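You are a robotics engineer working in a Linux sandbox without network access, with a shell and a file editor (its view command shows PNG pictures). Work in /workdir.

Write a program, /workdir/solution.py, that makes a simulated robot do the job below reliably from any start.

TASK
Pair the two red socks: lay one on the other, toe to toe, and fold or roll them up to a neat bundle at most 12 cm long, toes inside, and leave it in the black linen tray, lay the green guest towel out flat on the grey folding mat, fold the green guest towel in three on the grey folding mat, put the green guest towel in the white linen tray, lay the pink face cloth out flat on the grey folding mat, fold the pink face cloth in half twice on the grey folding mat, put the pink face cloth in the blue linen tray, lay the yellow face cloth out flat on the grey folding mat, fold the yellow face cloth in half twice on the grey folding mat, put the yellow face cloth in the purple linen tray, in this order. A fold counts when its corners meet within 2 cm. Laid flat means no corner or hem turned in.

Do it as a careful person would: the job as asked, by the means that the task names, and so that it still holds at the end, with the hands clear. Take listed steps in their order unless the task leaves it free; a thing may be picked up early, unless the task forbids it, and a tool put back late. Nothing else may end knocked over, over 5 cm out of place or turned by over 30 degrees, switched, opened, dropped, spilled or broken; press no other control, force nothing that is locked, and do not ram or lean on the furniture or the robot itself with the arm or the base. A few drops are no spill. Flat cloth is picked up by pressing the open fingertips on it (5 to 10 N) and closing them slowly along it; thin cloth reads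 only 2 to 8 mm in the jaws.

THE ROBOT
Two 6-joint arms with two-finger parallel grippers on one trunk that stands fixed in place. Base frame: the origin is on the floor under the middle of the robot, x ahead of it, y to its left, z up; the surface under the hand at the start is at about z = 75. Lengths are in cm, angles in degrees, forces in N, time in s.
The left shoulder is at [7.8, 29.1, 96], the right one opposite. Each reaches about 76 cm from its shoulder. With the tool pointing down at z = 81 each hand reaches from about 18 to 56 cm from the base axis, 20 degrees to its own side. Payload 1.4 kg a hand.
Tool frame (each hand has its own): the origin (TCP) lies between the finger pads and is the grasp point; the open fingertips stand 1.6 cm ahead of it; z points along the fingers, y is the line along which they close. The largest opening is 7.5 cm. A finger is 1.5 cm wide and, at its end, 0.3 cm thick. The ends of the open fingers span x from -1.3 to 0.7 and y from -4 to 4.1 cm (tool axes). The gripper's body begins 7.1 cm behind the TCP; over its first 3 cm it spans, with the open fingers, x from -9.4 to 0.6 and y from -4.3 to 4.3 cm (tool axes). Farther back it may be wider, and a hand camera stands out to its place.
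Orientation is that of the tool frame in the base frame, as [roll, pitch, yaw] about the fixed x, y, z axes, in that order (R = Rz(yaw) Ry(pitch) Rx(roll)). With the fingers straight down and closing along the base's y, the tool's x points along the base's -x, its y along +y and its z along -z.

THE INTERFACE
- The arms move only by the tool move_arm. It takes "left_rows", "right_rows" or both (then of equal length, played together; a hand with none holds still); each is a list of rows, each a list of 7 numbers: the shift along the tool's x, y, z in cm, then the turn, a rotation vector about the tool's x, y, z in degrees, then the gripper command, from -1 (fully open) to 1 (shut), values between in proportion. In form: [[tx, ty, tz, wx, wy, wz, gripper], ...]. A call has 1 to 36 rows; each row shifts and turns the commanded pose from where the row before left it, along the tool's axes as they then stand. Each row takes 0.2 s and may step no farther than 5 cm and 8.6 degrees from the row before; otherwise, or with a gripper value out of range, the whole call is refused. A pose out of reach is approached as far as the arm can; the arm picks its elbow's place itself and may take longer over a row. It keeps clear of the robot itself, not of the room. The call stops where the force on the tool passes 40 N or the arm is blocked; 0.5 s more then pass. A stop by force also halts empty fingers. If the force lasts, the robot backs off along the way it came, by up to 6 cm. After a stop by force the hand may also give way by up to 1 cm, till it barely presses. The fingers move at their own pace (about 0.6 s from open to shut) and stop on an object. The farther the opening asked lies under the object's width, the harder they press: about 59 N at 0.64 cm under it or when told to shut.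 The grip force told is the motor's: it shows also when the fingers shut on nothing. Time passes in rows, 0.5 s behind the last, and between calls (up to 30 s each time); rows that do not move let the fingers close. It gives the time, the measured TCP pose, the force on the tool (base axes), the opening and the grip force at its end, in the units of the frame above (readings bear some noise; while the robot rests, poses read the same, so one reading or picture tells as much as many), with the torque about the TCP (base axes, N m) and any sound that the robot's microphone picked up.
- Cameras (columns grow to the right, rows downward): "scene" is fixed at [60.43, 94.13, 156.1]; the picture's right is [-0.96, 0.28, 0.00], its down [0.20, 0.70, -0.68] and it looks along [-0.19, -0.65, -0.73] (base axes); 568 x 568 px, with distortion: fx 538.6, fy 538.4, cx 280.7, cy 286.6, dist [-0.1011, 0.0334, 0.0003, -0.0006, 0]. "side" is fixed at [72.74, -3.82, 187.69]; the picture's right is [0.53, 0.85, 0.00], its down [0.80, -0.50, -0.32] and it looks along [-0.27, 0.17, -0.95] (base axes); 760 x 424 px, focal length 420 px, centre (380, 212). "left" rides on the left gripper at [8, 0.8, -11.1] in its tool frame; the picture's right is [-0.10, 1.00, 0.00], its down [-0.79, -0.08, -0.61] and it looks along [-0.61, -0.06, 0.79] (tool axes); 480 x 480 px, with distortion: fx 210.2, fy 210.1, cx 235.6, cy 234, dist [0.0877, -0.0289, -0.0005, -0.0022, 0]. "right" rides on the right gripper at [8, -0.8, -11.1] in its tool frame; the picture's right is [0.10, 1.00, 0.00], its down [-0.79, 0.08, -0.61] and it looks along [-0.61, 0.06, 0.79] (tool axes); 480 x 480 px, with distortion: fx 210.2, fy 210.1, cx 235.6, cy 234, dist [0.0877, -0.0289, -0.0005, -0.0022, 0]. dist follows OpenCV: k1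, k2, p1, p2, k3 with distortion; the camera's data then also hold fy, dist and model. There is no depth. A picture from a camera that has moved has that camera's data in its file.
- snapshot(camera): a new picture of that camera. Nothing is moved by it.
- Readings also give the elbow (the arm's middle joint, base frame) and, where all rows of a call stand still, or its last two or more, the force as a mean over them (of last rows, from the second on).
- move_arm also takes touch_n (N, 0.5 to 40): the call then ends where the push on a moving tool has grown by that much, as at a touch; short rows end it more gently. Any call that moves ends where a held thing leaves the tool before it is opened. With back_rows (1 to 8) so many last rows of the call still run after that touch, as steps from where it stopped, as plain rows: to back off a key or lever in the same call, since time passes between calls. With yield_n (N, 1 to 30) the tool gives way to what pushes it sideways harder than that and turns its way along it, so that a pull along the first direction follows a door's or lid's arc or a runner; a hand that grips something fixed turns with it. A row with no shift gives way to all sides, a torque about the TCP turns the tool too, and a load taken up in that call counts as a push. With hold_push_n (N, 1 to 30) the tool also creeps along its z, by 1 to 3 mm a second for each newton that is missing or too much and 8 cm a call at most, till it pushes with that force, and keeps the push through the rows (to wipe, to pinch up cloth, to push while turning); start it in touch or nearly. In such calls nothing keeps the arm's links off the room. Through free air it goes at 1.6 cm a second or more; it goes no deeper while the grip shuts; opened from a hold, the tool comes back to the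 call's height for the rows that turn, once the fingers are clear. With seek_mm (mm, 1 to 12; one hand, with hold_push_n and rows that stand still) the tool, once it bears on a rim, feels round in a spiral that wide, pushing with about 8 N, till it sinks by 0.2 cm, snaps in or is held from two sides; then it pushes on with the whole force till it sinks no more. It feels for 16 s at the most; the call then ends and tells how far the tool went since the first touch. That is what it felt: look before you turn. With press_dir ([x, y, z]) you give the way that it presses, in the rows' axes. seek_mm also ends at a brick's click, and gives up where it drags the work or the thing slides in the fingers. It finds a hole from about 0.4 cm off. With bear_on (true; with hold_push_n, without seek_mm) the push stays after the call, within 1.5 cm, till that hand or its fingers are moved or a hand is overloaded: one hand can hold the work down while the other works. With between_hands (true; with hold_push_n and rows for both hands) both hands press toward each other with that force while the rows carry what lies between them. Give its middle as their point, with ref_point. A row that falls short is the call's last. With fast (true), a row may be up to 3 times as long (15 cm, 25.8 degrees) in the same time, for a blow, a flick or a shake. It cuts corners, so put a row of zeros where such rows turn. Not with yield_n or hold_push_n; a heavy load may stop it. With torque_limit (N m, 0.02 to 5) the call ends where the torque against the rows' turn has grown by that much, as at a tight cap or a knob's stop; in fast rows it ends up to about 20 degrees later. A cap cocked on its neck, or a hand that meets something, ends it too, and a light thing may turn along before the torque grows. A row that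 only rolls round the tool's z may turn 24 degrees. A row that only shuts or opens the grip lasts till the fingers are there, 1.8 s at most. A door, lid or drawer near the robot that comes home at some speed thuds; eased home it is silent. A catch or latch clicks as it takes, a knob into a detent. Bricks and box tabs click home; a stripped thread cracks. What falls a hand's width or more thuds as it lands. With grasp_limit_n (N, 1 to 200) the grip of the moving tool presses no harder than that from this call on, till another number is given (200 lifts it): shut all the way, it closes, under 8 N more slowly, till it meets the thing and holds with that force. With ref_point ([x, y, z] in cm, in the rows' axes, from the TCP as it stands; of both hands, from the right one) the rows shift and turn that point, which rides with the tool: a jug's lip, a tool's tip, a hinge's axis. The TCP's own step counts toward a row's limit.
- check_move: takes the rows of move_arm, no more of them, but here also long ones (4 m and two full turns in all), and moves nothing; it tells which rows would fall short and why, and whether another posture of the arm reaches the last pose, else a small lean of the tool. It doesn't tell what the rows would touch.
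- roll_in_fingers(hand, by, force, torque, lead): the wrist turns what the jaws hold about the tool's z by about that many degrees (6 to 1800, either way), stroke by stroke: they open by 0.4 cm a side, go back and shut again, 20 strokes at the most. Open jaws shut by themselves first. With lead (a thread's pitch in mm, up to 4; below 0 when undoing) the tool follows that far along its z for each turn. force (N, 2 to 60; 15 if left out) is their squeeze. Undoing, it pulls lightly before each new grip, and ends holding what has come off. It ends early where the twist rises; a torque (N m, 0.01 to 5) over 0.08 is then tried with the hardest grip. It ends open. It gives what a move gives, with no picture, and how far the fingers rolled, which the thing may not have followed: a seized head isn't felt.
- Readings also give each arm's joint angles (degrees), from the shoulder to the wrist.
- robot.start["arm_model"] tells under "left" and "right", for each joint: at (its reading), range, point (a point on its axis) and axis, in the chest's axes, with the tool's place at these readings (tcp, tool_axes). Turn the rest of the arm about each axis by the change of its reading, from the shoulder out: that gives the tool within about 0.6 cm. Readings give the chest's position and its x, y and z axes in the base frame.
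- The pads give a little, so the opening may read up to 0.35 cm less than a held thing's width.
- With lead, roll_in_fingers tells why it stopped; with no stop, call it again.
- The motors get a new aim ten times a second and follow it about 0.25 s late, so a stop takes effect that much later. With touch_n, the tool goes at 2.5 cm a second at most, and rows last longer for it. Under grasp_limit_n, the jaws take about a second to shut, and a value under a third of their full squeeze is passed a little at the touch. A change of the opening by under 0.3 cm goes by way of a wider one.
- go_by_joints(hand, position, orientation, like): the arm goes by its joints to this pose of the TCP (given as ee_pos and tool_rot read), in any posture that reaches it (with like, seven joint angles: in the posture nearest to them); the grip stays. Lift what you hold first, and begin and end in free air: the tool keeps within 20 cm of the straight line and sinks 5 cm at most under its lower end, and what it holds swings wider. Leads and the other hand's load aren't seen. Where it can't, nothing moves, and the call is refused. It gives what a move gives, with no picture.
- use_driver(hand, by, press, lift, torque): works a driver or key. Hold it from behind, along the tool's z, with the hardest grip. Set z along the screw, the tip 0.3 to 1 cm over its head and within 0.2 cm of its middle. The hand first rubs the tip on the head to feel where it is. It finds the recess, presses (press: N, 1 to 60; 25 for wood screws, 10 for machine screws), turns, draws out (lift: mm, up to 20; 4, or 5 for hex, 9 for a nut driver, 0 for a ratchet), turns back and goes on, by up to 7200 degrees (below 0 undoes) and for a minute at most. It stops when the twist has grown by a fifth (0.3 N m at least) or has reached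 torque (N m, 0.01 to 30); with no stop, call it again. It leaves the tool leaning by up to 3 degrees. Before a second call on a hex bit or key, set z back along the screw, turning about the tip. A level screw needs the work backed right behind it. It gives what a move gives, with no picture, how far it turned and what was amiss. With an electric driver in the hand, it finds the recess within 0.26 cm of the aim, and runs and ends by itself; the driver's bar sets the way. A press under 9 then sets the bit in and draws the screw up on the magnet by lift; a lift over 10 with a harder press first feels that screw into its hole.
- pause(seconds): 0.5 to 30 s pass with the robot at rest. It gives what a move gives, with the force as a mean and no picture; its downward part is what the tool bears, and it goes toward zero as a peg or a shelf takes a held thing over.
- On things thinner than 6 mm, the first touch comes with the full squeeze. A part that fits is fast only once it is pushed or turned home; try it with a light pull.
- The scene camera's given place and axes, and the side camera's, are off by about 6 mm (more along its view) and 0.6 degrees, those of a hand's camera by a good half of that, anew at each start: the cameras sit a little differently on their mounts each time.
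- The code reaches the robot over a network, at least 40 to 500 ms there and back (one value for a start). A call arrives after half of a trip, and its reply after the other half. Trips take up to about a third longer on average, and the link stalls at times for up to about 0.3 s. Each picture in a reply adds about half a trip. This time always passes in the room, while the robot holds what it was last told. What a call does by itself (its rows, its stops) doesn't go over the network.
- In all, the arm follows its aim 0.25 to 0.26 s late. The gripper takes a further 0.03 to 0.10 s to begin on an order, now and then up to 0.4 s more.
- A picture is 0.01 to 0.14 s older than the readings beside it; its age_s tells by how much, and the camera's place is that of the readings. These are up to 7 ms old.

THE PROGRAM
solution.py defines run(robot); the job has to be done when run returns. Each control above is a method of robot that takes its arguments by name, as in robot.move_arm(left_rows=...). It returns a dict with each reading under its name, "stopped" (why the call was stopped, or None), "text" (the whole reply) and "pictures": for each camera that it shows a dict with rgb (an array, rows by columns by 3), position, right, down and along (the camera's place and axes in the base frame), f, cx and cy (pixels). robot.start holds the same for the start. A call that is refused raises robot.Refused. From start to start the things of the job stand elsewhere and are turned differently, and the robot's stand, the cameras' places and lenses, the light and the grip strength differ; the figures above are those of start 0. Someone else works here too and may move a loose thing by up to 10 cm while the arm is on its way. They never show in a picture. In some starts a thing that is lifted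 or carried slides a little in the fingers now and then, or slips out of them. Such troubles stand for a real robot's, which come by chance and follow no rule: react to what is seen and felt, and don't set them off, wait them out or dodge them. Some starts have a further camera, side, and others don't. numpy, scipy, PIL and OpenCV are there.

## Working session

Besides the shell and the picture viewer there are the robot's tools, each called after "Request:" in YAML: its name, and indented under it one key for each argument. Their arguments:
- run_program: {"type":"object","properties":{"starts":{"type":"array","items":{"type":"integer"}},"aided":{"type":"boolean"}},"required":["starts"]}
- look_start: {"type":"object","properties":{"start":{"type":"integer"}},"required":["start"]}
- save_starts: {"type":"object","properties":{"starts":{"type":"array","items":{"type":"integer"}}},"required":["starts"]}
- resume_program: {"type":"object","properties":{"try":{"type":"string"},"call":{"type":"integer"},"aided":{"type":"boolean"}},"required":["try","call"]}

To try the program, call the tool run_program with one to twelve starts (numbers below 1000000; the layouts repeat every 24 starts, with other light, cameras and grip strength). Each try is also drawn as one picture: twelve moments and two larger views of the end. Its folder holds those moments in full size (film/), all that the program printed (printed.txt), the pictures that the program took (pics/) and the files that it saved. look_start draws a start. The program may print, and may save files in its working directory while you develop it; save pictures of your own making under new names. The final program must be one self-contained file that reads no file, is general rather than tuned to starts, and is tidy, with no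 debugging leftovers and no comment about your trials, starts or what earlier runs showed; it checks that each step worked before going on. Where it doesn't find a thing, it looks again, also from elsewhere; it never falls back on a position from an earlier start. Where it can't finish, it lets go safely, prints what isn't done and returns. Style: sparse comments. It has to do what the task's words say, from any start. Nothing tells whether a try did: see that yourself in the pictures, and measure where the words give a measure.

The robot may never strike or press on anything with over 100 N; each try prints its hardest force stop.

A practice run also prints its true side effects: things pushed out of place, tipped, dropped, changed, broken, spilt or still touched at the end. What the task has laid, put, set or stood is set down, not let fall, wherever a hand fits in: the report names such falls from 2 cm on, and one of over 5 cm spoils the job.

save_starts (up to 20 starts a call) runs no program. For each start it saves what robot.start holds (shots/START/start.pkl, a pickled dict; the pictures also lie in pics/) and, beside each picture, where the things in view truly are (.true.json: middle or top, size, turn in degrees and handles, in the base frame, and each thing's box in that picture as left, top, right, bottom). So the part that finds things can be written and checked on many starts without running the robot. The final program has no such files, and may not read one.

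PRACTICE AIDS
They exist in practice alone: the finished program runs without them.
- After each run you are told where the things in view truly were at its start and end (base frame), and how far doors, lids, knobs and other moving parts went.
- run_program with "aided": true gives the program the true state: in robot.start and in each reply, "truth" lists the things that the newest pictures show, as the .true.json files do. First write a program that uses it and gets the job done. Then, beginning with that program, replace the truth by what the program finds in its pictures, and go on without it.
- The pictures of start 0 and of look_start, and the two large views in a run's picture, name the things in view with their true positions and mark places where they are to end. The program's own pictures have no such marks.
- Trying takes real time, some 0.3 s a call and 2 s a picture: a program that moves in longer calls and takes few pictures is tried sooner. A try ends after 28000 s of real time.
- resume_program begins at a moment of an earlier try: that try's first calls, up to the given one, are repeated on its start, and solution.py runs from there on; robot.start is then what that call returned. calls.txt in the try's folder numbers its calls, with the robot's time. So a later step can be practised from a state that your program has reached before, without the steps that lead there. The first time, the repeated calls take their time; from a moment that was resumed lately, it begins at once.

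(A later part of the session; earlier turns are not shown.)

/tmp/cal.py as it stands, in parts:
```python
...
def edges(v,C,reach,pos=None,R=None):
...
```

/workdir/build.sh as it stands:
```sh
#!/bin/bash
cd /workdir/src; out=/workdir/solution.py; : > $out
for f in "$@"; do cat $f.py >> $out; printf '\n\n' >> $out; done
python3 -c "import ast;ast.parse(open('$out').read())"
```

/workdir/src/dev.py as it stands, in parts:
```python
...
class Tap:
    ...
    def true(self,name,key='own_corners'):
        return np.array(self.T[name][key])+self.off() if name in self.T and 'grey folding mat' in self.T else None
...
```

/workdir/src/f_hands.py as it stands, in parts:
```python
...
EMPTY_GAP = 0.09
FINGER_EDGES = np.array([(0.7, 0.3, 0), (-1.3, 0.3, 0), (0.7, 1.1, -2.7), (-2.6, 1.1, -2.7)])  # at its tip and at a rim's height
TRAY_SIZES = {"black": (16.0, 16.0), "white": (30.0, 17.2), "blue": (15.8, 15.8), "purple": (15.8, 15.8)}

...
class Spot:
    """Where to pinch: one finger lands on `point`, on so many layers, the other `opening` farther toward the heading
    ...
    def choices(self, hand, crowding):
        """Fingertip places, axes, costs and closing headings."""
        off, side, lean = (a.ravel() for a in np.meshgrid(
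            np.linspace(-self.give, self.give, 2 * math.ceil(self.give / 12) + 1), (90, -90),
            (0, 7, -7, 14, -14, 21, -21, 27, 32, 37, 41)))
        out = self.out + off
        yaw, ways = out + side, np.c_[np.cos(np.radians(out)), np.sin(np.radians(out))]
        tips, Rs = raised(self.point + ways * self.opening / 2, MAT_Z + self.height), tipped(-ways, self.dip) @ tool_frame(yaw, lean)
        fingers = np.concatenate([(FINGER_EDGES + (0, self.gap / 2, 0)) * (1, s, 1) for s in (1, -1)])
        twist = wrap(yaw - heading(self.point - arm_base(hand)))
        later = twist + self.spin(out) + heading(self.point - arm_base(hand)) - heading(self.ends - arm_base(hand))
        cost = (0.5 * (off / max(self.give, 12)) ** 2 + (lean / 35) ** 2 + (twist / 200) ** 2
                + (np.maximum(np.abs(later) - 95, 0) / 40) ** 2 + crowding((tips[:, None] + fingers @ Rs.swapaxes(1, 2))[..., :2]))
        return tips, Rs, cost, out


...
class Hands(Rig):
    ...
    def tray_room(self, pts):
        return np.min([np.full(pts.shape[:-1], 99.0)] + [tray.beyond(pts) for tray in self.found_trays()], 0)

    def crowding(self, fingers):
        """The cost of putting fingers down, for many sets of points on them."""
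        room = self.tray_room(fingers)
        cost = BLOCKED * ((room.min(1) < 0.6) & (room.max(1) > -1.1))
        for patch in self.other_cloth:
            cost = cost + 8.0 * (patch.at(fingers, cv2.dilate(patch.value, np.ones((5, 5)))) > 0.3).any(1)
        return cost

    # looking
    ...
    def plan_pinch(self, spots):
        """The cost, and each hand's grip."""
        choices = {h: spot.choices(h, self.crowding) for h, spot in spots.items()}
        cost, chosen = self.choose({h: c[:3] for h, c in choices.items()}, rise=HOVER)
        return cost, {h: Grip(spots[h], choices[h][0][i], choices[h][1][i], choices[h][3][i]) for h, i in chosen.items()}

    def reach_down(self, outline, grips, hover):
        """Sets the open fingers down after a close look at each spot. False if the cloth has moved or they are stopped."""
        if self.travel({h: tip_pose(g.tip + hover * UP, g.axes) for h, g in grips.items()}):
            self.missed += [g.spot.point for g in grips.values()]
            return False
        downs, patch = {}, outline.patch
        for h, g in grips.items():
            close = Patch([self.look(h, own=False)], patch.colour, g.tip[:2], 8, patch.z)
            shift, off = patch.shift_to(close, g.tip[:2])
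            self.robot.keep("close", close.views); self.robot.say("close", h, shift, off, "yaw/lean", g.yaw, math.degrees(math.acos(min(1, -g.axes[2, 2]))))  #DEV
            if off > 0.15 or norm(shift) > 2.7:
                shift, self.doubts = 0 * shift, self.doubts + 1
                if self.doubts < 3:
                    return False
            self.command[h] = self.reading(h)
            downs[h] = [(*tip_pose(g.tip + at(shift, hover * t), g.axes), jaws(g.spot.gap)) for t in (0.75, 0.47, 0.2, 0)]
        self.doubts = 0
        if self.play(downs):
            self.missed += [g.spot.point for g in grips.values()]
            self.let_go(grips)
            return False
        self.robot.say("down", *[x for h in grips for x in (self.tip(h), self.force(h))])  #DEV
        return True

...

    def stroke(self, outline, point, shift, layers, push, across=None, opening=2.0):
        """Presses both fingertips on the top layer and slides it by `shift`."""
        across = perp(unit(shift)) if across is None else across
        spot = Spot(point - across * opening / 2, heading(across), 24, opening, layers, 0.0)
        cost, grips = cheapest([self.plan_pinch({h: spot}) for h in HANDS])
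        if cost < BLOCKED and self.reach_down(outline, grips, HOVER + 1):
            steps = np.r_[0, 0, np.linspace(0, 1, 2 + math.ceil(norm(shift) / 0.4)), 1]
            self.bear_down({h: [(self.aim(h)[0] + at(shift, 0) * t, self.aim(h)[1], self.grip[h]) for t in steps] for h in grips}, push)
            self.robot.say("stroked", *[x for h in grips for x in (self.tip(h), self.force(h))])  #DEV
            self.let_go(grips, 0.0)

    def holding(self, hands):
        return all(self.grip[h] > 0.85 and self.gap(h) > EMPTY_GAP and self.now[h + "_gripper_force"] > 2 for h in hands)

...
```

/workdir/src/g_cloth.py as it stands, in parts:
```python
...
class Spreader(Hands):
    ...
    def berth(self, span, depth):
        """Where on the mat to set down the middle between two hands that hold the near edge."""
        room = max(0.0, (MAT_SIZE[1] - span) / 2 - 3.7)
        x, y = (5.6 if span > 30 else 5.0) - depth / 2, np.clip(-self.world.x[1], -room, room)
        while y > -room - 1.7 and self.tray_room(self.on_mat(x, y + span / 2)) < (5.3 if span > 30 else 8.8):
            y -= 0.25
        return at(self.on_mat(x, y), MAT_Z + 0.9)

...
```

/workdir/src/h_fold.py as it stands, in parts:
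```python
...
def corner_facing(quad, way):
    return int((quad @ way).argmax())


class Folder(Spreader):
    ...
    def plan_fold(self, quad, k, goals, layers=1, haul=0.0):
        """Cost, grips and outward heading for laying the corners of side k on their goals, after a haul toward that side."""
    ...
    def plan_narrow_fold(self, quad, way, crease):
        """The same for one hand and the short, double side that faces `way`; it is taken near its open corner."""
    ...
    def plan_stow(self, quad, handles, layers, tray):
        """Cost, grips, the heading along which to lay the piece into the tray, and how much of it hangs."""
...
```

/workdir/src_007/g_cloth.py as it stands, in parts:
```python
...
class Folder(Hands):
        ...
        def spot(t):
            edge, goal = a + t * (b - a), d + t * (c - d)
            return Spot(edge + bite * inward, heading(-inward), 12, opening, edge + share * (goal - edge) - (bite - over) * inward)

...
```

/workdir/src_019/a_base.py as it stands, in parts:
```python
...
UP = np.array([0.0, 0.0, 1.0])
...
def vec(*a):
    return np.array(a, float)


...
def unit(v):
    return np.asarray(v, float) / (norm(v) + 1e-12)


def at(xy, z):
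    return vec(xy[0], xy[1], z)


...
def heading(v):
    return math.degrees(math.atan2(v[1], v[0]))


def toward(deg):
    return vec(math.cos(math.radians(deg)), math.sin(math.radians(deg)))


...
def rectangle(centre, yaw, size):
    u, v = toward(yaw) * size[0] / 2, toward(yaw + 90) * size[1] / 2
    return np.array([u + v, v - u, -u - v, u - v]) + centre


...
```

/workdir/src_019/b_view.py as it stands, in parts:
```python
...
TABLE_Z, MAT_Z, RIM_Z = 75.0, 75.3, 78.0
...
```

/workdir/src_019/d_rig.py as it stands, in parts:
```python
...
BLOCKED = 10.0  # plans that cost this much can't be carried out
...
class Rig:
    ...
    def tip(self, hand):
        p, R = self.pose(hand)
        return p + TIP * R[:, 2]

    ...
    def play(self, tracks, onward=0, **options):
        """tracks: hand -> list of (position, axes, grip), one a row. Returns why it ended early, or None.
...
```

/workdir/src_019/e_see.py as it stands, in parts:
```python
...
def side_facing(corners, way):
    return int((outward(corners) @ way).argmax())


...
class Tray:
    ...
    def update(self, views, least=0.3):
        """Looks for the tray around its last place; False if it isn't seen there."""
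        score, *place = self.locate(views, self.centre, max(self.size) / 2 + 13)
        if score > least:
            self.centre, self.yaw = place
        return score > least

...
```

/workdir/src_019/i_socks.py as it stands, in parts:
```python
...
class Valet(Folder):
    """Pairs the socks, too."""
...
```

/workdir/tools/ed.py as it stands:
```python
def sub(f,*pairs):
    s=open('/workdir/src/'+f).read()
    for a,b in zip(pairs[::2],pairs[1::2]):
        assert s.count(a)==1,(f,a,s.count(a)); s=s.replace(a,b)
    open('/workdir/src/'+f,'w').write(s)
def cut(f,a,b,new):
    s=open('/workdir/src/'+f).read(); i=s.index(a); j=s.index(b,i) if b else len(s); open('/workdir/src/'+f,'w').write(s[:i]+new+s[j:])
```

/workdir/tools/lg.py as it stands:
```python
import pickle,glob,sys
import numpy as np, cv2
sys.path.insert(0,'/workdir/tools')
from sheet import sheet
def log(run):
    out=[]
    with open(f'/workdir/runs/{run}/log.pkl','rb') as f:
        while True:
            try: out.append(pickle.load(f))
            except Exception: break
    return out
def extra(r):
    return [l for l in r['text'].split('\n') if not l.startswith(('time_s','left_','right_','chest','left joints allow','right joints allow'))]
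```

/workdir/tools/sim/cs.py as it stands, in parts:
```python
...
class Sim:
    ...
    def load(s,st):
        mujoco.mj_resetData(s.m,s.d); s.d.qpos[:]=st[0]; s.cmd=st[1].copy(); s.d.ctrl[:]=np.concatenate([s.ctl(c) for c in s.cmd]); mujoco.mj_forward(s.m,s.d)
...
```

```bash
cd /workdir && cat src/dev.py
```

```text
import os, pickle, time, json, traceback
class TimeUp(BaseException): pass
TRAYNAME={'black':'linen sock','white':'linen towel','blue':'linen pink','purple':'linen yellow'}
def plain(v):
    if isinstance(v,np.ndarray): return np.round(v,2).tolist()
    if isinstance(v,(np.floating,float)): return round(float(v),3)
    if isinstance(v,(np.integer,np.bool_)): return v.item()
    if isinstance(v,dict): return {k:plain(x) for k,x in v.items()}
    if isinstance(v,(list,tuple)): return [plain(x) for x in v]
    return v
def fold_error(stage,C,quad):
    """oracle: how far corners that should meet are apart"""
    C=C[:,:2]; D=np.linalg.norm(C[:,None]-C,axis=-1)
    if stage=='half': return min(max(D[0,1],D[2,3]),max(D[1,2],D[0,3]))
    if stage=='quarter': return D.max()
    if stage=='third': return np.linalg.norm(quad[:,None]-C,axis=-1).min(1).max()
    pairs=[(0,1),(2,3)] if D[0,1]+D[2,3]<D[1,2]+D[0,3] and abs(D[0,1]-25)<4 else [(1,2),(3,0)]
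    d=np.sort(np.linalg.norm(C[:,None]-quad,axis=-1).min(1)); return max(d[1],abs(d[2]-13),abs(d[3]-13))
class Tap:
    """dev only: records every call"""
    def __init__(self, robot, cap=1e9):
        self.r=robot; self.start=robot.start; self.Refused=robot.Refused; self.t0=time.time(); self.time=robot.start.get('time_s',0); self.cap=cap
        self.f=open('log.pkl','wb'); self.out=open('say.txt','w'); self.n=0; self.P={}; self.V={}; self.plan={}
        self.no=int(os.getcwd().split('start')[-1].split('_')[0]); self.T={}; self.take(robot.start); self.k=0; self.rng=np.random.default_rng(self.no+int(self.t0)%1000*1000)
        self.use_oracle=False
    def take(self,r):
        k=0
        for t in r.get('truth',[]):
            n=t['name']
            if n=='red sock': n+=str(k); k+=1
            self.T[n]=t
    def __getattr__(self, name):
        def call(**kw):
            if time.time()-self.t0>self.cap: raise TimeUp()
            r=getattr(self.r,name)(**kw); self.n+=1
            self.take(r)
            if 'time_s' in r: self.time=r['time_s']
            pickle.dump((name,kw,{k:v for k,v in r.items() if k!='pictures'},time.time()-self.t0),self.f); self.f.flush()
            if name=='move_arm':
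                w=[l for l in r['text'].split('\n') if not l.startswith(('time_s','left_','right_','chest','left joints allow','right joints allow','stops so far')) and 'changed by as much' not in l]
                if w: self.say('   !',' | '.join(w).replace(', approached as far as the arm can','')[:200])
            return r
        return call
    def say(self,*a):
        f=lambda x:np.round(x,2 if np.size(x)==1 else 1).tolist() if isinstance(x,(np.ndarray,float,np.floating)) else x
        print('[#%d %.0f/%.0f]'%(self.n,self.time,time.time()-self.t0),*[str(f(x)).replace(', ',',') for x in a],file=self.out,flush=True)
    def off(self):
        return at(self.rig.world.x[:2]-np.array(self.T['grey folding mat']['top'][:2]),0)
    def true(self,name,key='own_corners'):
        return np.array(self.T[name][key])+self.off() if name in self.T and 'grey folding mat' in self.T else None
    def tray_error(self,tray):
        t=self.true(TRAYNAME[tray.colour],'top')
        return None if t is None else tray.centre-t[:2]
    def keep(self,tag,views,found=(),**more):
        self.k+=1; os.makedirs('v',exist_ok=True)
        vs=[]
        for view in views:
            d={k:v for k,v in view.__dict__.items() if k not in('ch','free')}; d['free']=np.packbits(view.free>0.5); d['cast']=self.rig.world.cast.get(view.name); vs.append(d)
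        pickle.dump(dict(views=vs,mat=self.rig.world.x[:3].copy(),T=dict(self.T),n=self.n,pts=[o.pts for o in found],z=found[0].patch.z if found else 75.7,**more),open('v/%03d_%s.pkl'%(self.k,tag),'wb'))
    def extra_look(self,hands,cam=None):
        if self.P.get('extra'):
            for h in ([cam] if cam else hands): self.keep('extra',[self.rig.look(h,own=False)])
    def vary(self,name,*options,names=None):
        if name in self.P: return self.P[name]
        if name not in self.V:
            i=self.rng.integers(len(options)); self.V[name]=(i,names[i] if names else options[i])
        return options[self.V[name][0]]
    def fresh(self,*names):
        self.V={k:v for k,v in self.V.items() if names and k not in names}
    def result(self,**kw):
        kw.update(k=self.k,no=self.no,n=self.n,t=self.time,V={k:v[1] for k,v in self.V.items()})
        print(json.dumps(plain(kw)),file=open('res.jsonl','a'))
    def oracle(self,linen,rated,known):
        C=self.true(linen.name)
        if C is None: return self.say('   cand',[round(p,2) for c,p in rated if p>0.15])
        pickle.dump((self.k,linen.colour,known),open('known.pkl','ab'))
        d=[np.linalg.norm(C[:,:2]-c.point,axis=1).min() for c,_ in rated]
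        self.say('   cand',[(round(p,2),round(float(x),1)) for (c,p),x in zip(rated,d) if p>0.15 or x<2])
    def pinched(self,grips):
        f=self.rig; self.say('shut',*[x for h in grips for x in (f.tip(h),f.force(h),f.gap(h),f.now[h+'_gripper_force'])])
        for h,g in grips.items():
            self.result(what='pinch',hand=h,gap=f.gap(h),tip=g.tip,point=g.spot.point,out=g.out,opening=g.spot.opening,dip=g.spot.dip,layers=g.spot.layers,force=f.force(h),height=g.spot.height,over=g.spot.over,lean=math.degrees(math.acos(min(1,-g.axes[2,2]))))
    def planned(self,stage,linen,outline,cost,grips,way):
        self.say('PLAN',stage,cost,list(grips or ()),way,{k:v[1] for k,v in self.V.items()})
        self.plan=dict(colour=linen.colour,q0=outline.quad(),C0=self.true(linen.name),way=way,cost=cost,k0=self.k,grips={h:(g.spot.point,g.spot.ends,g.out) for h,g in (grips or {}).items()})
    def note(self,stage,linen,outline,verdict=None,**more):
        q=outline.quad(); C=self.true(linen.name); err=None; t=self.T.get(linen.name,{})
        if C is not None and stage not in('flat','again'):
            err=fold_error({'stowed':'third' if linen.colour=='green' else 'quarter'}.get(stage,stage.split('_')[-1]),C,q)
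        self.say('NOTE',stage,verdict,sides(q),'misfit',outline.misfit(q),'off',off_square(q,more.get('size',linen.size)),'err',err,t.get('lies_open'),t.get('top_z'),C)
        tray=self.rig.trays[linen.tray]
        self.result(what=stage,name=linen.name,C=C,quad=q,misfit=outline.misfit(q),err=err,verdict=verdict,open=t.get('lies_open'),top=t.get('top_z'),
                    tray=(tray.centre,tray.yaw),F=self.true(linen.name,'corners'),**(self.plan if stage!='flat' else {}),**more)
        if self.use_oracle and err is not None: return err<self.use_oracle or stage=='stowed'
        return verdict
    def own(self,colour):
        return self.true({'green':'green guest towel','pink':'pink face cloth','yellow':'yellow face cloth'}.get(colour,'x'))
    def drifted(self,outline,grips,shifts):
        C,C0=self.own(outline.patch.colour),self.plan.get('C0')
        if C is None or C0 is None: return
        for h,g in grips.items():
            i=np.linalg.norm(C0[:,:2]-g.spot.mark,axis=1).argmin(); d=(C-C0)[i,:2]-g.spot.haul
            self.say('drift true',h,d,'seen',shifts.get(h)); self.result(what='drift',true=d,seen=shifts.get(h),haul=g.spot.haul,way=self.plan['way'],hand=h,outline=C0[i,:2]-g.spot.mark)
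    def ended(self,outline,grips):
        self.result(what='ended',C=self.own(outline.patch.colour),tips={h:self.rig.tip(h) for h in grips},gaps={h:self.rig.gap(h) for h in grips},colour=outline.patch.colour)
    def corner_looks(self,outline,ways):
        if not self.P.get('corners'): return
        q=outline.quad()
        for way in ways:
            k=corner_facing(q,way); v=self.rig.view_over(rectangle(q[k]+3*unit(q.mean(0)-q[k]),0,(3,3)),(90,93,87))
            self.keep('corner',[v],[outline],quad=q,corner=k)
    def track(self,tag,h):
        C=self.own(self.plan.get('colour'))
        if C is None: return
        self.say('TRACK',tag,'spread %.1f'%np.linalg.norm(C[:,None]-C,axis=-1).max(),C-self.rig.tip(h) if tag!='stowed' else C-at(C.mean(0),75.4))
        self.result(what='track',tag=tag,C=C,tip=self.rig.tip(h),colour=self.plan['colour'])
    def socks(self,stage,outline):
        T=None
        if 'red sock1' in self.T: T=np.array([np.r_[self.true('red sock%d'%k),[self.true('red sock%d'%k,'neck')]] for k in (0,1)])
        self.say('SOCKS',stage,outline.area,outline.length(),None if T is None else np.linalg.norm(T[0]-T[1],axis=1))
        self.result(what='sock'+stage,T=T,area=outline.area,length=outline.length(),centre=outline.centre,F=[self.true('red sock%d'%k,'corners') for k in (0,1)] if T is not None else None)
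```

```bash
cd /workdir && ls runs | tail -5; ls runs/023_start74; wc -l runs/023_start74/calls.txt; sed -n '60,75p' runs/023_start74/calls.txt | cut -c1-150; tail -30 runs/023_start74/say.txt | cut -c1-260; cat mkx.sh; cat tools/state.py
```

```text
019_start76
020_start74
021_start74
022_start74
023_start74
calls.txt
film
film.png
known.pkl
log.pkl
pics
printed.txt
res.jsonl
say.txt
solution.py
v
122 runs/023_start74/calls.txt
60 138.0 s move_arm
61 141.5 s move_arm
62 143.8 s move_arm
63 150.0 s move_arm
64 150.1 s snapshot
65 152.4 s move_arm
66 152.6 s snapshot
67 154.9 s move_arm
68 155.0 s snapshot
69 157.3 s move_arm
70 157.4 s snapshot
71 162.7 s move_arm
72 162.8 s snapshot
73 163.1 s snapshot
74 166.4 s move_arm
75 171.0 s move_arm
[#32 221/183] down [25.2,-25.6,76.7] [4.3,-4.1,15.4]
[#33 226/202] shut [24.9,-23.2,76.4] [0.7,-1.1,6.5] 0.51 11.2
[#35 229/215] drift right [-0.1,0.1] 0.019999999552965164 0.98
[#35 229/215] drift true right [-0.0,-0.0] seen [-0.1,0.1]
[#36 230/222] over [0.3,0.0,0.3] [0.2,-0.4,4.3] 0.54
[#39 235/236] NOTE quarter True [12.8,12.2,11.8,13.1] misfit 0.62 off 0.81 err 2.1 0.27 79.9 [[24.2,-3.4,77.9],[24.3,-1.3,77.3],[23.9,-1.5,76.9],[23.8,-2.0,76.2]]
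[#41 239/244] tray purple True [44.4,31.4] 3.0 [0.3,-0.2]
[#41 239/244] PLAN stow 1.11 ['left'] [-0.7,0.7] {'cbite': 5.0,'sdip': 9.0}
[#43 242/250] close left [-0.1,-0.1] 0.0 yaw/lean 31.6 40.95
[#44 244/255] down [25.5,-3.9,79.6] [-1.6,6.0,22.1]
[#45 252/297] shut [26.9,-4.7,77.1] [-1.2,4.4,6.5] 0.68 9.2
[#45 252/297] TRACK shut spread 3.6 [[-1.8,-0.3,1.0],[0.1,1.2,0.6],[-0.8,0.3,-0.8],[-3.0,2.4,-0.8]]
[#49 258/326] recheck True [0.1,0.1] [0.4,-0.0]
[#49 258/326] TRACK hang spread 23.5 [[-1.7,-1.3,0.6],[-0.7,0.6,1.4],[-13.5,-7.2,-15.9],[-13.0,-8.3,-16.5]]
[#50 261/339] in [0.0,0.4,0.1] [1.4,0.2,0.3] 0.68
[#50 261/339] TRACK laid spread 20.2 [[-1.0,-1.3,1.0],[-0.4,0.4,1.3],[-5.9,-17.5,-1.3],[-5.2,-19.1,-1.3]]
[#56 267/358] NOTE stowed False [21.7,13.1,23.1,11.1] misfit 1.97 off 10.85 err 22.56 0.48 79.5 [[38.3,37.0,76.7],[38.8,38.0,75.8],[35.4,17.2,75.7],[36.1,15.6,75.7]]
[#56 267/358] TRACK stowed spread 22.6 [[1.1,10.0,1.3],[1.6,11.0,0.4],[-1.8,-9.7,0.3],[-1.0,-11.3,0.3]]
[#56 267/358] placed -3.52 4.76 9.99
[#56 267/358] ABORT Traceback (most recent call last):
  File "solution.py",line 1903,in run
    try: trial(f,tap)
         ~~~~~^^^^^^^
  File "solution.py",line 1910,in trial
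    o=f.lay_out(f.L,True); f.stow(f.L,*f.fold_in_four(f.L,o))
                           ~~~~~~^^^^^^^^^^^^^^^^^^^^^^^^^^^^
  File "solution.py",line 1572,in stow
    raise Upset(f"the {linen.name} isn't in its tray")
<run_path>.Upset: the yellow face cloth isn't in its tray

#!/bin/bash
cd /workdir; python3 - <<'P'
import glob,zlib,base64,os
open('src/x_states.py','w').write('STATES=%r\n'%{int(os.path.basename(f)[:-4]):base64.b64encode(zlib.compress(open(f,'rb').read())).decode() for f in glob.glob('states/*.pkl')})
P
./build.sh a_base b_view c_world d_rig e_see f_hands g_cloth h_fold i_socks j_job dev x_states x_base ${1:-x_t}
"""state.py RUN CALL: the calibration as it stood at that call, by replaying the pictures"""
import sys,glob,pickle,json,numpy as np,cv2,os
sys.path.insert(0,'/workdir/tools')
from lg import log
G={}
exec(''.join(open(f'/workdir/src/{n}.py').read()+'\n' for n in 'a_base b_view c_world d_rig e_see f_hands'.split()),G)
def picture(f):
    d=json.load(open(f[:-4]+'.json')); d['rgb']=cv2.imread(f)[:,:,::-1]; return d
class Stub:
    def __init__(s,run):
        s.start=pickle.load(open('/workdir/shots/%d/start.pkl'%(int(run.split('start')[1])%24),'rb'))
        s.start['pictures']={c:picture(f'/workdir/runs/{run}/pics/000_{c}.png') for c in ('scene','left','right')}
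def state(run,call):
    rig=G['Hands'](Stub(run)); rig.get_bearings()
    fs=iter(sorted([f for f in glob.glob(f'/workdir/runs/{run}/pics/*.png') if not os.path.basename(f).startswith('000')],key=lambda f:int(os.path.basename(f).split('_')[0]))); n={'left':0,'right':0}
    for name,kw,r,t in log(run)[:call]:
        if name!='snapshot': rig.now=r; continue
        f=next(fs); c=kw['camera']; assert c in f; tips=c!='scene' and rig.gap(c)>7.3 and rig.reading(c)[0][2]>94 and n[c]<2
        if tips: n[c]+=1
        rig.view_of(c,picture(f),tips=tips)
    w=rig.world
    return dict(x=w.x.tolist(),info=w.info.astype(np.float32).tobytes(),cast={k:v.tolist() for k,v in w.cast.items()},fixed=w.fixed,trays={c:(None if t.centre is None else t.centre.tolist(),float(t.yaw)) for c,t in rig.trays.items()})
if __name__=='__main__':
    for a in sys.argv[1:]:
        run,call=a.split(':'); pre,no=run.split('_'); s=state(f'{pre}_start{no}',int(call)); pickle.dump(s,open(f'/workdir/states/{no}.pkl','wb')); print(a,np.round(s['x'][:9],2),np.round(s['x'][18:24],2),s['trays'])
```

```bash
cd /workdir && cat src/i_socks.py; grep -n "RIM_Z\|TABLE_Z" src/b_view.py src/c_world.py | head
```

```text
# ---------------------------------------------------------------- socks

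SOCK_AREA, SOCK_LENGTH = 182.0, 31.0
SOCK_BITE = 2.0


def flat_sock(outline, most):
    """The piece as a sock, if it is as long as one and covers at most `most` times as much."""
    if not 0.75 < outline.area / SOCK_AREA < most or outline.length() < 0.8 * SOCK_LENGTH:
        return None
    sock = Sock(outline)
    return sock if abs(sock.length - SOCK_LENGTH) < 2.5 else None


class Valet(Folder):
    """Pairs the socks, too."""

    def end_spot(self, end, way, bite, lip, layers=1, dip=4.0, **more):
        bite += 0.6 * self.misses(end)
        return Spot(end - bite * way, heading(way), 25, bite + lip, layers, dip, **more), bite

    def plan_stack(self, top, low):
        """Cost and grips for laying one sock on the other by toe and cuff."""
        spots = []
        for end, way, goal, goal_way, bite, past in ((top.cuff, top.leg, low.cuff, low.leg, SOCK_BITE, 0.9),
                                                     (top.toe, top.foot, low.toe, low.foot, SOCK_BITE + 0.4, 1.5)):
            spot, bite = self.end_spot(end, way, bite, 1.2, turn=wrap(heading(goal_way) - heading(way)))
            spot.ends = goal - (bite - past) * goal_way
            spots.append(spot)
        plans = []
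        for hands in (HANDS, HANDS[::-1]):
            cost, grips = self.plan_pinch(dict(zip(hands, spots)))
            cost += self.route({h: [(at(g.ends, MAT_Z + 1.2), g.turned(1))] for h, g in grips.items()})[0]
            plans.append((cost + abs(spots[0].turn) / 20, grips, top, low))
        return cheapest(plans)

    def stack(self, socks):
        """Lifts one sock by its ends and trails it onto the other, heel first. False if that can't be done."""
        cost, grips, top, low = min((self.plan_stack(*pair) for pair in (socks, socks[::-1])),
                                    key=lambda plan: plan[0] + norm(plan[3].bend - self.on_mat(-6, 0)) / 3)
        self.robot.say("stack", cost, top.bend, low.bend)  #DEV
        if cost >= BLOCKED:
            return False
        if self.pinch(top.outline, grips):
            heel = at(low.bend - sum(g.ends for g in grips.values()) / 2, 0)
            sag, heel, paths = norm(heel), unit(heel), {}
            for h, g in grips.items():
                end = at(g.ends, MAT_Z + 1.2)
                stops = [g.tip, g.tip + heel * 2 + UP * (sag + 5), end + heel * (sag + 3) + UP * (sag + 4), end + heel * 1.5 + UP * 0.8]
                paths[h] = [(p, g.turned(min(1, k / 5))) for k, p in enumerate(
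                    [p for a, b in zip(stops, stops[1:]) for p in np.linspace(a, b, 4)[1:]] + [end])]
            self.carry(paths, 3.0)
            self.let_go(grips)
        return True

    def straighten(self, outline, lane):
        """Takes a sock, or a tangle of both, by one end and lays it across the mat, toe to the right."""
        P, plans = outline.pts, []
        for p in (P[i] for i in np.unravel_index(spatial.distance.cdist(P, P).argmax(), (len(P),) * 2)):
            way = unit(p - outline.cells[np.linalg.norm(outline.cells - p, axis=1) < 6].mean(0))
            spot = self.end_spot(p, way, 3.0, 1.0)[0]
            plans += [self.plan_pinch({h: spot}) for h in HANDS if self.misses(p) < 2]
        cost, grips = cheapest(plans + [(BLOCKED, None)])
        grips = grips if cost < BLOCKED else self.any_hold(outline)
        if self.pinch(outline, grips):
            self.drape(grips, SOCK_LENGTH, (lane,), (90, 270))

    def fold_socks(self, outline, plan, height):
        """One fold of the pair; the outline after it."""
        for _ in range(3):
            cost, grips = self.plan_over([plan(outline)])
            done = cost < BLOCKED and self.turn_over(outline, grips, height, 0.75)
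            before, outline = outline, self.survey("red", outline.pts, CLOTH_Z + 0.8)[0]
            self.robot.socks("fold", outline)  #DEV
            if done and outline.length() < 0.75 * before.length():
                return outline
            if abs(outline.length() - before.length()) > 2.5:
                break
        raise Upset("the socks won't fold")

    def bundle(self, pair):
        """Folds the feet onto the legs, then the heels over the toes. Returns the outline."""
        def feet(outline):
            sock = Sock(outline)
            spot, bite = self.end_spot(sock.toe, sock.foot, 3.0, 1.2, 2, self.robot.vary("toedip", 7.0, 13.0))
            inner = perp(sock.leg) * np.sign(cross(sock.leg, sock.foot))
            spot.ends = sock.bend + sock.leg * (norm(sock.toe - sock.bend) - bite - self.robot.vary("short", 3.8, 4.8)) + self.robot.vary("inner", 1.0, 1.8) * inner
            spot.turn = wrap(heading(sock.leg) - heading(-sock.foot))
            return spot

        def heels(outline):
            rel = outline.cells - outline.centre
            along = (rel @ pair.leg)[np.abs(cross(pair.leg, rel)) < 1]
            spot, _ = self.end_spot(outline.centre + pair.leg * along.min(), -pair.leg, 3.0, 1.6, 4, self.robot.vary("heeldip", 12.0, 18.0))
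            spot.ends = outline.centre + pair.leg * (along.max() - self.robot.vary("cover", -0.5, -1.5, 0.8))
            return spot

        outline = self.fold_socks(self.fold_socks(pair.outline, feet, 1.5), heels, 2.6)
        if outline.length() > 11.8 + self.slack:
            raise Upset("the bundle is too long")
        return outline

    def stow_bundle(self, outline, along):
        """Grips the bundle across its whole width, so that it stays shut, and sets it down in the black tray."""
        tray = self.find_tray("black")
        for _ in range(3):
            spot = Spot(outline.centre - perp(along) * 3.75, heading(perp(along)), 15, 7.5, 1.3, 0.0)
            cost, grips = cheapest([(cost + max(0.0, norm(tray.centre - arm_base(h)) - 55), grips)
                                    for h in HANDS for cost, grips in [self.plan_pinch({h: spot})]])
            if self.pinch(outline, grips, hover=6):
                break
            outline = self.survey("red", outline.pts, CLOTH_Z + 1.0)[0]
            if outline.length() > 11.8 + self.slack:
                raise Upset("the bundle has come open")
        else:
            raise Upset("can't get hold of the bundle")
        (h, grip), = grips.items()
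        way = unit(tray.centre - arm_base(h))
        short = way * np.clip(norm(tray.centre - arm_base(h)) - 64, 0, 2.5)
        over = spaced([grip.tip, grip.tip + UP * 12, at(tray.centre - short, MAT_Z + 14)])
        turn = wrap(heading(way) - grip.yaw)
        self.carry({h: [(p, tool_frame(grip.yaw + turn * t)) for p, t in zip(over, np.linspace(0, 1, len(over)))]})
        self.moved_tray(h, tray)
        self.carry({h: [(at(tray.centre - short, MAT_Z + z), tool_frame(heading(way))) for z in (14, 8, 2)]})
        self.robot.say("in", self.tip(h), self.force(h), self.gap(h))  #DEV
        self.let_go(grips, 5.0, {h: -way * 2}, 7.0)
        outline = self.survey("red", tray.corners(), CLOTH_Z + 1.2)[0]
        self.robot.socks("stowed", outline)  #DEV
        if outline.length() > 14.5 + self.slack or tray.beyond(outline.pts).max() > 1.5 + self.slack:
            raise Upset("the bundle isn't neatly in its tray")

    def do_socks(self):
        around, self.slack, afresh = self.world.mat(shrink=2), self.robot.vary("sockslack", 0.0), False
        for _ in range(16):
            pieces = self.survey("red", around)[:2]
            self.robot.socks("look", pieces[0])  #DEV
            socks = [None if afresh else flat_sock(piece, 1.2 if len(pieces) == 2 else 1.45) for piece in pieces]
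            around, afresh = np.concatenate([self.world.mat(shrink=2)] + [piece.pts for piece in pieces]), False
            try:
                if len(pieces) == 1 and socks[0]:
                    return self.stow_bundle(self.bundle(socks[0]), socks[0].leg)
                if not (len(pieces) == 2 and all(socks) and self.stack(socks)):
                    k = socks.index(None) if None in socks else int(np.argmax([piece.centre[0] for piece in pieces]))
                    rest = pieces[k - 1].centre - self.on_mat(0, 0)
                    self.straighten(pieces[k], -3 if len(pieces) == 1 else -7 if rest[0] > 0 else 9)
                elif not self.missed:
                    around = min(pieces, key=lambda piece: norm(piece.centre - self.tip("left")[:2] / 2 - self.tip("right")[:2] / 2)).pts
            except Upset as upset:
                self.robot.say("UPSET", upset)  #DEV
                self.stand_down()
                self.slack, afresh, around = self.slack + 0.3, True, None
        raise Failed("the red socks won't make a neat bundle")
src/b_view.py:3:TABLE_Z, MAT_Z, RIM_Z = 75.0, 75.3, 78.0
```

```bash
cd /workdir && cat > /tmp/e.py <<'P'
import sys; sys.path.insert(0,'tools')
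from ed import *
sub('f_hands.py','''FINGER_EDGES = np.array([(0.7, 0.3, 0), (-1.3, 0.3, 0), (0.7, 1.1, -2.7), (-2.6, 1.1, -2.7)])  # at its tip and at a rim's height
''','''FINGER_EDGES = np.array([(x, 0.3 + 0.31 * back, -back) for back in (0, 1.6, 3.2, 5.1, 7.1) for x in (0.7, -1.3 - 0.46 * back)])
BODY_EDGES = np.array(list(itertools.product((0.6, -4.4, -9.4), (-4.8, 4.8), (-8.7, -11.7))))
''','''        fingers = np.concatenate([(FINGER_EDGES + (0, self.gap / 2, 0)) * (1, s, 1) for s in (1, -1)])
''','''        edges = np.concatenate([(FINGER_EDGES + (0, self.gap / 2, 0)) * (1, s, 1) for s in (1, -1)] + [BODY_EDGES])
''','''crowding((tips[:, None] + fingers @ Rs.swapaxes(1, 2))[..., :2]))
''','''crowding(tips[:, None] + edges @ Rs.swapaxes(1, 2) + 0.25 * edges * UP))
''','''    def crowding(self, fingers):
        """The cost of putting fingers down, for many sets of points on them."""
        room = self.tray_room(fingers)
        cost = BLOCKED * ((room.min(1) < 0.6) & (room.max(1) > -1.1))
        for patch in self.other_cloth:
            cost = cost + 8.0 * (patch.at(fingers, cv2.dilate(patch.value, np.ones((5, 5)))) > 0.3).any(1)
        return cost
''','''    def crowding(self, edges):
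        """The cost of putting a hand down, for many sets of points on it."""
        low, room = edges[..., 2] < RIM_Z + 0.5, self.tray_room(edges[..., :2])
        cost = BLOCKED * ((low & (room < 0.6)).any(1) & (low & (room > -1.1)).any(1))
        for patch in self.other_cloth:
            cost = cost + 8.0 * (low & (patch.at(edges[..., :2], cv2.dilate(patch.value, np.ones((5, 5)))) > 0.3)).any(1)
        return cost
''','''        if self.play(downs):
''','''        if self.play(downs) or any(g.spot.dip > 12 and self.tip(h)[2] > g.tip[2] + 1.4 for h, g in grips.items()):
''')
cut('f_hands.py','    def stroke(','    def holding(','')
sub('g_cloth.py','(5.3 if span > 30 else 8.8)','(5.3 if span > 30 else 11.5)')
P
python3 /tmp/e.py; cat tools/ed.py; sed -n '/def crowding/,/def get_bearings/p' src/f_hands.py; sed -n '/def bear_down/,/def holding/p' src/f_hands.py | tail -8; cat tools/feas3.py
```

```text
def sub(f,*pairs):
    s=open('/workdir/src/'+f).read()
    for a,b in zip(pairs[::2],pairs[1::2]):
        assert s.count(a)==1,(f,a,s.count(a)); s=s.replace(a,b)
    open('/workdir/src/'+f,'w').write(s)
def cut(f,a,b,new):
    s=open('/workdir/src/'+f).read(); i=s.index(a); j=s.index(b,i) if b else len(s); open('/workdir/src/'+f,'w').write(s[:i]+new+s[j:])
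    def crowding(self, edges):
        """The cost of putting a hand down, for many sets of points on it."""
        low, room = edges[..., 2] < RIM_Z + 0.5, self.tray_room(edges[..., :2])
        cost = BLOCKED * ((low & (room < 0.6)).any(1) & (low & (room > -1.1)).any(1))
        for patch in self.other_cloth:
            cost = cost + 8.0 * (low & (patch.at(edges[..., :2], cv2.dilate(patch.value, np.ones((5, 5)))) > 0.3)).any(1)
        return cost

    # looking

    def get_bearings(self):
        if not why and self.holding(grips):
            self.missed = []
            return True
        self.missed += [g.spot.point for h, g in grips.items() if why or not self.holding([h])]
        self.let_go(grips)
        return False

    def holding(self, hands):
import pickle,sys,numpy as np
G={}; exec(''.join(open(f'/workdir/src/{n}.py').read()+'\n' for n in 'a_base b_view c_world d_rig e_see f_hands g_cloth h_fold'.split()),G); globals().update(G)
class R:
    start=pickle.load(open('/workdir/shots/0/start.pkl','rb'))
    def vary(self,n,*a): return a[0]
f=Folder(R()); f.world.x[:2]=34,0
if __name__=='__main__':
  ys=range(-35,30,5)
  for dip in (22,32):
    for out in (135,-135,45,-45):
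        print('dip',dip,'out',out,'   y:',*['%3d'%y for y in ys])
        for x in ((24,26,28,30,33) if abs(out)>90 else (37,42,47)):
            row=[]
            for y in ys:
                c,g=f.plan_pinch({'left':Spot(vec(x,y)-4.6*toward(out),out,10,5.6,4,dip)}); row.append('  .' if c>=10 else '%3.1f'%c)
            print(' '*17,'x=%d'%x,*row)
```

```bash
cd /workdir && ls shots/0/pics; python3 - <<'P'
import json
d=json.load(open('/workdir/shots/0/pics/000_scene.true.json'))
print(type(d)); 
for t in (d if isinstance(d,list) else d.get('things',d)): print(str(t)[:260])
P
```

```text
000_left.json
000_left.png
000_left.true.json
000_right.json
000_right.png
000_right.true.json
000_scene.json
000_scene.png
000_scene.true.json
000_side.json
000_side.png
000_side.true.json
<class 'dict'>
{'name': 'linen sock', 'top': [71.2, 40.1, 75.4], 'size': [15.4, 15.4], 'yaw': 102.0}
{'name': 'red sock', 'centre': [26.3, 3.8, 75.7], 'corners': [[18.5, -8.4, 75.8], [23.2, -8.6, 75.9], [29.8, 18.6, 75.8], [24.3, 17.4, 76.0]], 'top_z': 76.5, 'own_corners': [[18.8, -8.7, 75.8], [32.4, 1.3, 75.8], [29.8, 18.6, 75.8], [24.3, 17.4, 76.0]], 'lies_
{'name': 'red sock', 'centre': [43.6, 9.7, 75.7], 'corners': [[37.3, -3.3, 75.8], [41.9, -3.0, 75.9], [45.6, 24.8, 75.8], [40.2, 23.1, 76.0]], 'top_z': 76.5, 'own_corners': [[37.6, -3.5, 75.8], [50.0, 7.9, 75.8], [45.6, 24.8, 75.8], [40.2, 23.1, 76.0]], 'lies_
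{'name': 'green guest towel', 'centre': [63.0, 19.0, 77.6], 'corners': [[54.6, 8.6, 75.4], [60.7, 6.6, 75.6], [68.6, 28.4, 76.4], [64.1, 30.1, 76.1]], 'top_z': 82.5, 'own_corners': [[64.6, 26.9, 75.3], [71.3, 18.8, 75.7], [54.6, 8.6, 75.4], [66.5, 24.7, 80.6]]
{'name': 'grey folding mat', 'top': [34.0, 7.2, 75.3], 'size': [43.0, 34.0], 'yaw': 90.0}
{'name': 'linen towel', 'top': [33.0, 38.7, 75.4], 'size': [16.6, 29.4], 'yaw': -90.0}
{'name': 'pink face cloth', 'centre': [30.8, -25.2, 77.0], 'corners': [[23.2, -33.8, 75.7], [33.9, -33.5, 76.4], [36.3, -17.5, 75.3], [24.7, -19.0, 76.2]], 'top_z': 81.1, 'own_corners': [[24.7, -19.0, 76.2], [28.1, -26.4, 75.3], [23.2, -33.8, 75.7], [28.0, -17
{'name': 'linen pink', 'top': [26.0, 57.1, 75.4], 'size': [15.2, 15.2], 'yaw': -94.0}
{'name': 'yellow face cloth', 'centre': [63.2, -6.9, 76.8], 'corners': [[54.7, -15.9, 76.4], [55.5, -17.0, 77.1], [72.9, -8.3, 77.5], [63.8, 3.3, 75.5]], 'top_z': 80.6, 'own_corners': [[72.9, -8.3, 77.5], [67.7, -13.6, 75.3], [55.5, -17.0, 77.1], [69.3, -1.5, 
{'name': 'linen yellow', 'top': [44.0, 56.4, 75.4], 'size': [15.2, 15.2], 'yaw': -90.0}
{'name': 'white linen tray', 'centre': [33.0, 38.7, 76.5], 'size': [17.2, 30.0, 3.0], 'yaw': -90.0, 'tilt': 0, 'foot_top_z': [75.0, 78.0], 'box': [249, 286, 432, 399]}
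```

```bash
cd /workdir && cat > tools/feas4.py <<'P'
import pickle,sys,json,numpy as np
G={}; exec(''.join(open(f'/workdir/src/{n}.py').read()+'\n' for n in 'a_base b_view c_world d_rig e_see f_hands g_cloth h_fold i_socks j_job'.split()),G); globals().update(G)
TN={'black':'linen sock','white':'linen towel','blue':'linen pink','purple':'linen yellow'}
P={}
class R:
    start=pickle.load(open('/workdir/shots/0/start.pkl','rb'))
    def vary(self,n,*a): return P.get(n,a[0])
    def __getattr__(s,n): return lambda *a,**k: None
def setup(no):
    f=Valet(R()); T={}
    for c in ('scene','left','right','side'):
        try: d=json.load(open(f'/workdir/shots/{no}/pics/000_{c}.true.json'))
        except Exception: continue
        for t in next(v for v in d.values() if isinstance(v,list)): T.setdefault(t['name'],t)
    f.world.x[:2]=T['grey folding mat']['top'][:2]
    for c,n in TN.items():
        f.trays[c].centre=np.array(T[n]['top'][:2]); f.trays[c].yaw=T[n]['yaw']+90
    return f,T
def lean(g): return round(math.degrees(math.acos(min(1,-g.axes[2,2]))))
if __name__=='__main__':
  for no in (17,2,3,21,4,8,1,13,0,12,5,19):
    f,T=setup(no); b=f.berth(20.5,24.5); q=rectangle(b[:2]+(10.5,0),0,(24.5,24.5))
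    k=side_facing(q,vec(1,0)); c1,g1,cr=f.plan_fold(q,k,np.roll(q,-k,0)[:1:-1])
    x0=q[:,0].min(); h=rectangle(vec(x0+6.2,b[1]),0,(12.4,24.5)); c2,g2,sp=f.plan_narrow_fold(h,vec(0,-1),cr)
    qq=rectangle(vec(x0+6.2,b[1]+6.1),0,(12.4,12.4)); corner=qq[corner_facing(qq,vec(-1,1))]
    out=[]
    for t in ('blue','purple'):
        c,g,way,hang=f.plan_stow(qq,[(corner,unit(corner-qq.mean(0)),5.0)],4,f.trays[t])
        out+=['%s %.1f'%(t,c)]+([(hh,lean(x),round(x.out),round(x.spot.turn)) for hh,x in g.items()] if g else [])
    print(no,f.world.x[1],'berth',np.round(b[:2]-f.world.x[:2],1),'f1 %.1f f2 %.1f'%(c1,c2),list(g2),*out)
P
export OMP_NUM_THREADS=1; python3 tools/feas4.py
```

```text
17 -27.8 berth [-7.2  1.1] f1 2.9 f2 0.0 ['right'] blue 2.7 ('left', 52, 127, 90) purple 2.6 ('left', 52, 127, 89)
2 -17.8 berth [-7.2  1.1] f1 1.5 f2 0.0 ['right'] blue 2.7 ('left', 52, 127, 90) purple 2.6 ('left', 52, 127, 93)
3 -17.8 berth [-7.2  1.1] f1 1.5 f2 0.0 ['right'] blue 2.7 ('left', 52, 127, 90) purple 2.6 ('left', 52, 127, 90)
21 -17.8 berth [-7.2  0.1] f1 1.7 f2 0.0 ['right'] blue 3.1 ('left', 52, 127, 181) purple 2.6 ('left', 52, 127, 93)
4 -7.8 berth [-7.2  1. ] f1 1.2 f2 0.0 ['right'] blue 10.8 ('left', 41, 135, 0) purple 10.8 ('left', 41, 135, -1)
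8 -7.8 berth [-7.2  1. ] f1 1.2 f2 0.0 ['right'] blue 10.8 ('left', 41, 135, 0) purple 10.8 ('left', 41, 135, 0)
1 2.2 berth [-7.2 -2.2] f1 1.2 f2 0.0 ['right'] blue 10.7 ('left', 41, 135, 3) purple 10.8 ('left', 41, 135, 0)
13 2.2 berth [-7.2 -2.2] f1 1.2 f2 0.0 ['right'] blue 0.7 ('left', 38, 135, 1) purple 0.9 ('left', 38, 135, -1)
0 7.2 berth [-7.2 -7.2] f1 1.2 f2 0.0 ['right'] blue 0.7 ('left', 41, 135, -4) purple 1.0 ('left', 41, 135, 0)
12 12.2 berth [-7.2 -7.6] f1 1.2 f2 0.1 ['right'] blue 0.6 ('left', 41, 135, 0) purple 1.0 ('left', 41, 135, 0)
5 17.2 berth [-7.2 -7.6] f1 1.3 f2 0.1 ['left'] blue 0.7 ('left', 41, 135, -3) purple 1.3 ('left', 41, 135, -90)
19 17.2 berth [-7.2 -7.6] f1 1.3 f2 0.1 ['left'] blue 0.7 ('left', 41, 135, -1) purple 1.2 ('left', 41, 135, -1)
```

```bash
cd /workdir && cat > /tmp/t.py <<'P'
import sys; sys.path.insert(0,'/workdir/tools')
from feas4 import *
for no in (17,2,4,1):
  f,T=setup(no)
  print('layout',no)
  for dy in (13.3,12.3,11.3,10.3,9):
    row=[]
    for dip,give in ((36,8),(36,20),(28,8),(28,20),(20,8)):
        corner=vec(25,f.world.x[1]+dy); c,g=f.plan_pinch({'left':Spot(corner-5*toward(135),135,give,5.8,4,dip)})
        g=g['left']; row.append('%4.1f l%d o%d y%d'%(c,lean(g),g.out,heading(-g.axes[:2,0])))
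    print(dy,' | '.join(row))
P
OMP_NUM_THREADS=1 python3 /tmp/t.py
```

```text
layout 17
13.3  2.0 l52 o127 y-170 |  1.6 l47 o115 y-175 |  0.8 l29 o135 y41 |  0.8 l29 o125 y31 |  0.5 l21 o135 y42
12.3  2.0 l52 o127 y-170 |  1.2 l37 o115 y20 |  0.8 l29 o135 y41 |  0.8 l29 o125 y31 |  0.5 l21 o135 y42
11.3  2.0 l52 o127 y-170 |  1.0 l38 o115 y16 |  0.8 l29 o135 y41 |  0.8 l29 o125 y31 |  0.6 l21 o135 y42
10.3  1.0 l38 o135 y36 |  0.9 l38 o125 y26 |  0.7 l31 o135 y38 |  0.7 l31 o135 y38 |  0.6 l21 o135 y42
9  1.0 l38 o135 y36 |  0.9 l38 o125 y26 |  0.7 l31 o135 y38 |  0.7 l31 o135 y38 |  0.6 l21 o135 y42
layout 2
13.3  2.0 l52 o127 y-170 |  1.7 l44 o115 y-171 |  0.7 l29 o135 y41 |  0.7 l29 o125 y31 |  0.4 l21 o135 y42
12.3  2.0 l52 o127 y-170 |  1.1 l37 o115 y20 |  0.7 l29 o135 y41 |  0.7 l29 o125 y31 |  0.4 l21 o135 y42
11.3  2.0 l52 o127 y-170 |  0.9 l38 o115 y16 |  0.7 l29 o135 y41 |  0.7 l29 o125 y31 |  0.4 l21 o135 y42
10.3  0.9 l38 o135 y36 |  0.8 l38 o125 y26 |  0.6 l31 o135 y38 |  0.6 l31 o135 y38 |  0.5 l21 o135 y42
9  0.9 l38 o135 y36 |  0.8 l38 o125 y26 |  0.6 l31 o135 y38 |  0.6 l31 o135 y38 |  0.5 l21 o135 y42
layout 4
13.3 10.7 l41 o135 y32 | 10.7 l38 o125 y26 |  0.6 l29 o135 y41 |  0.6 l29 o125 y31 |  0.3 l21 o135 y42
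12.3 10.7 l41 o135 y32 |  1.0 l37 o115 y20 |  0.6 l29 o135 y41 |  0.6 l29 o125 y31 |  0.3 l21 o135 y42
11.3 10.7 l41 o135 y32 |  0.8 l38 o115 y16 |  0.6 l29 o135 y41 |  0.6 l29 o125 y31 |  0.3 l21 o135 y42
10.3  0.8 l38 o135 y36 |  0.7 l38 o125 y26 |  0.4 l31 o135 y38 |  0.4 l31 o135 y38 |  0.4 l21 o135 y42
9  0.8 l38 o135 y36 |  0.7 l38 o125 y26 |  0.5 l31 o135 y38 |  0.5 l31 o135 y38 |  0.4 l21 o135 y42
layout 1
13.3 10.6 l41 o135 y32 | 10.6 l38 o125 y26 |  0.8 l29 o143 y49 |  0.7 l29 o145 y51 |  0.3 l21 o135 y42
12.3 10.6 l41 o135 y32 | 10.6 l38 o125 y26 |  0.6 l29 o135 y41 |  0.6 l29 o135 y41 |  0.3 l21 o135 y42
11.3 10.6 l41 o135 y32 |  1.0 l37 o115 y20 |  0.6 l29 o135 y41 |  0.6 l29 o135 y41 |  0.3 l21 o135 y42
10.3 10.6 l41 o135 y32 |  0.8 l38 o115 y16 |  0.5 l31 o127 y30 |  0.4 l31 o125 y28 |  0.3 l21 o135 y42
9  0.7 l38 o135 y36 |  0.6 l38 o125 y26 |  0.4 l31 o135 y38 |  0.4 l31 o135 y38 |  0.3 l21 o135 y42
```

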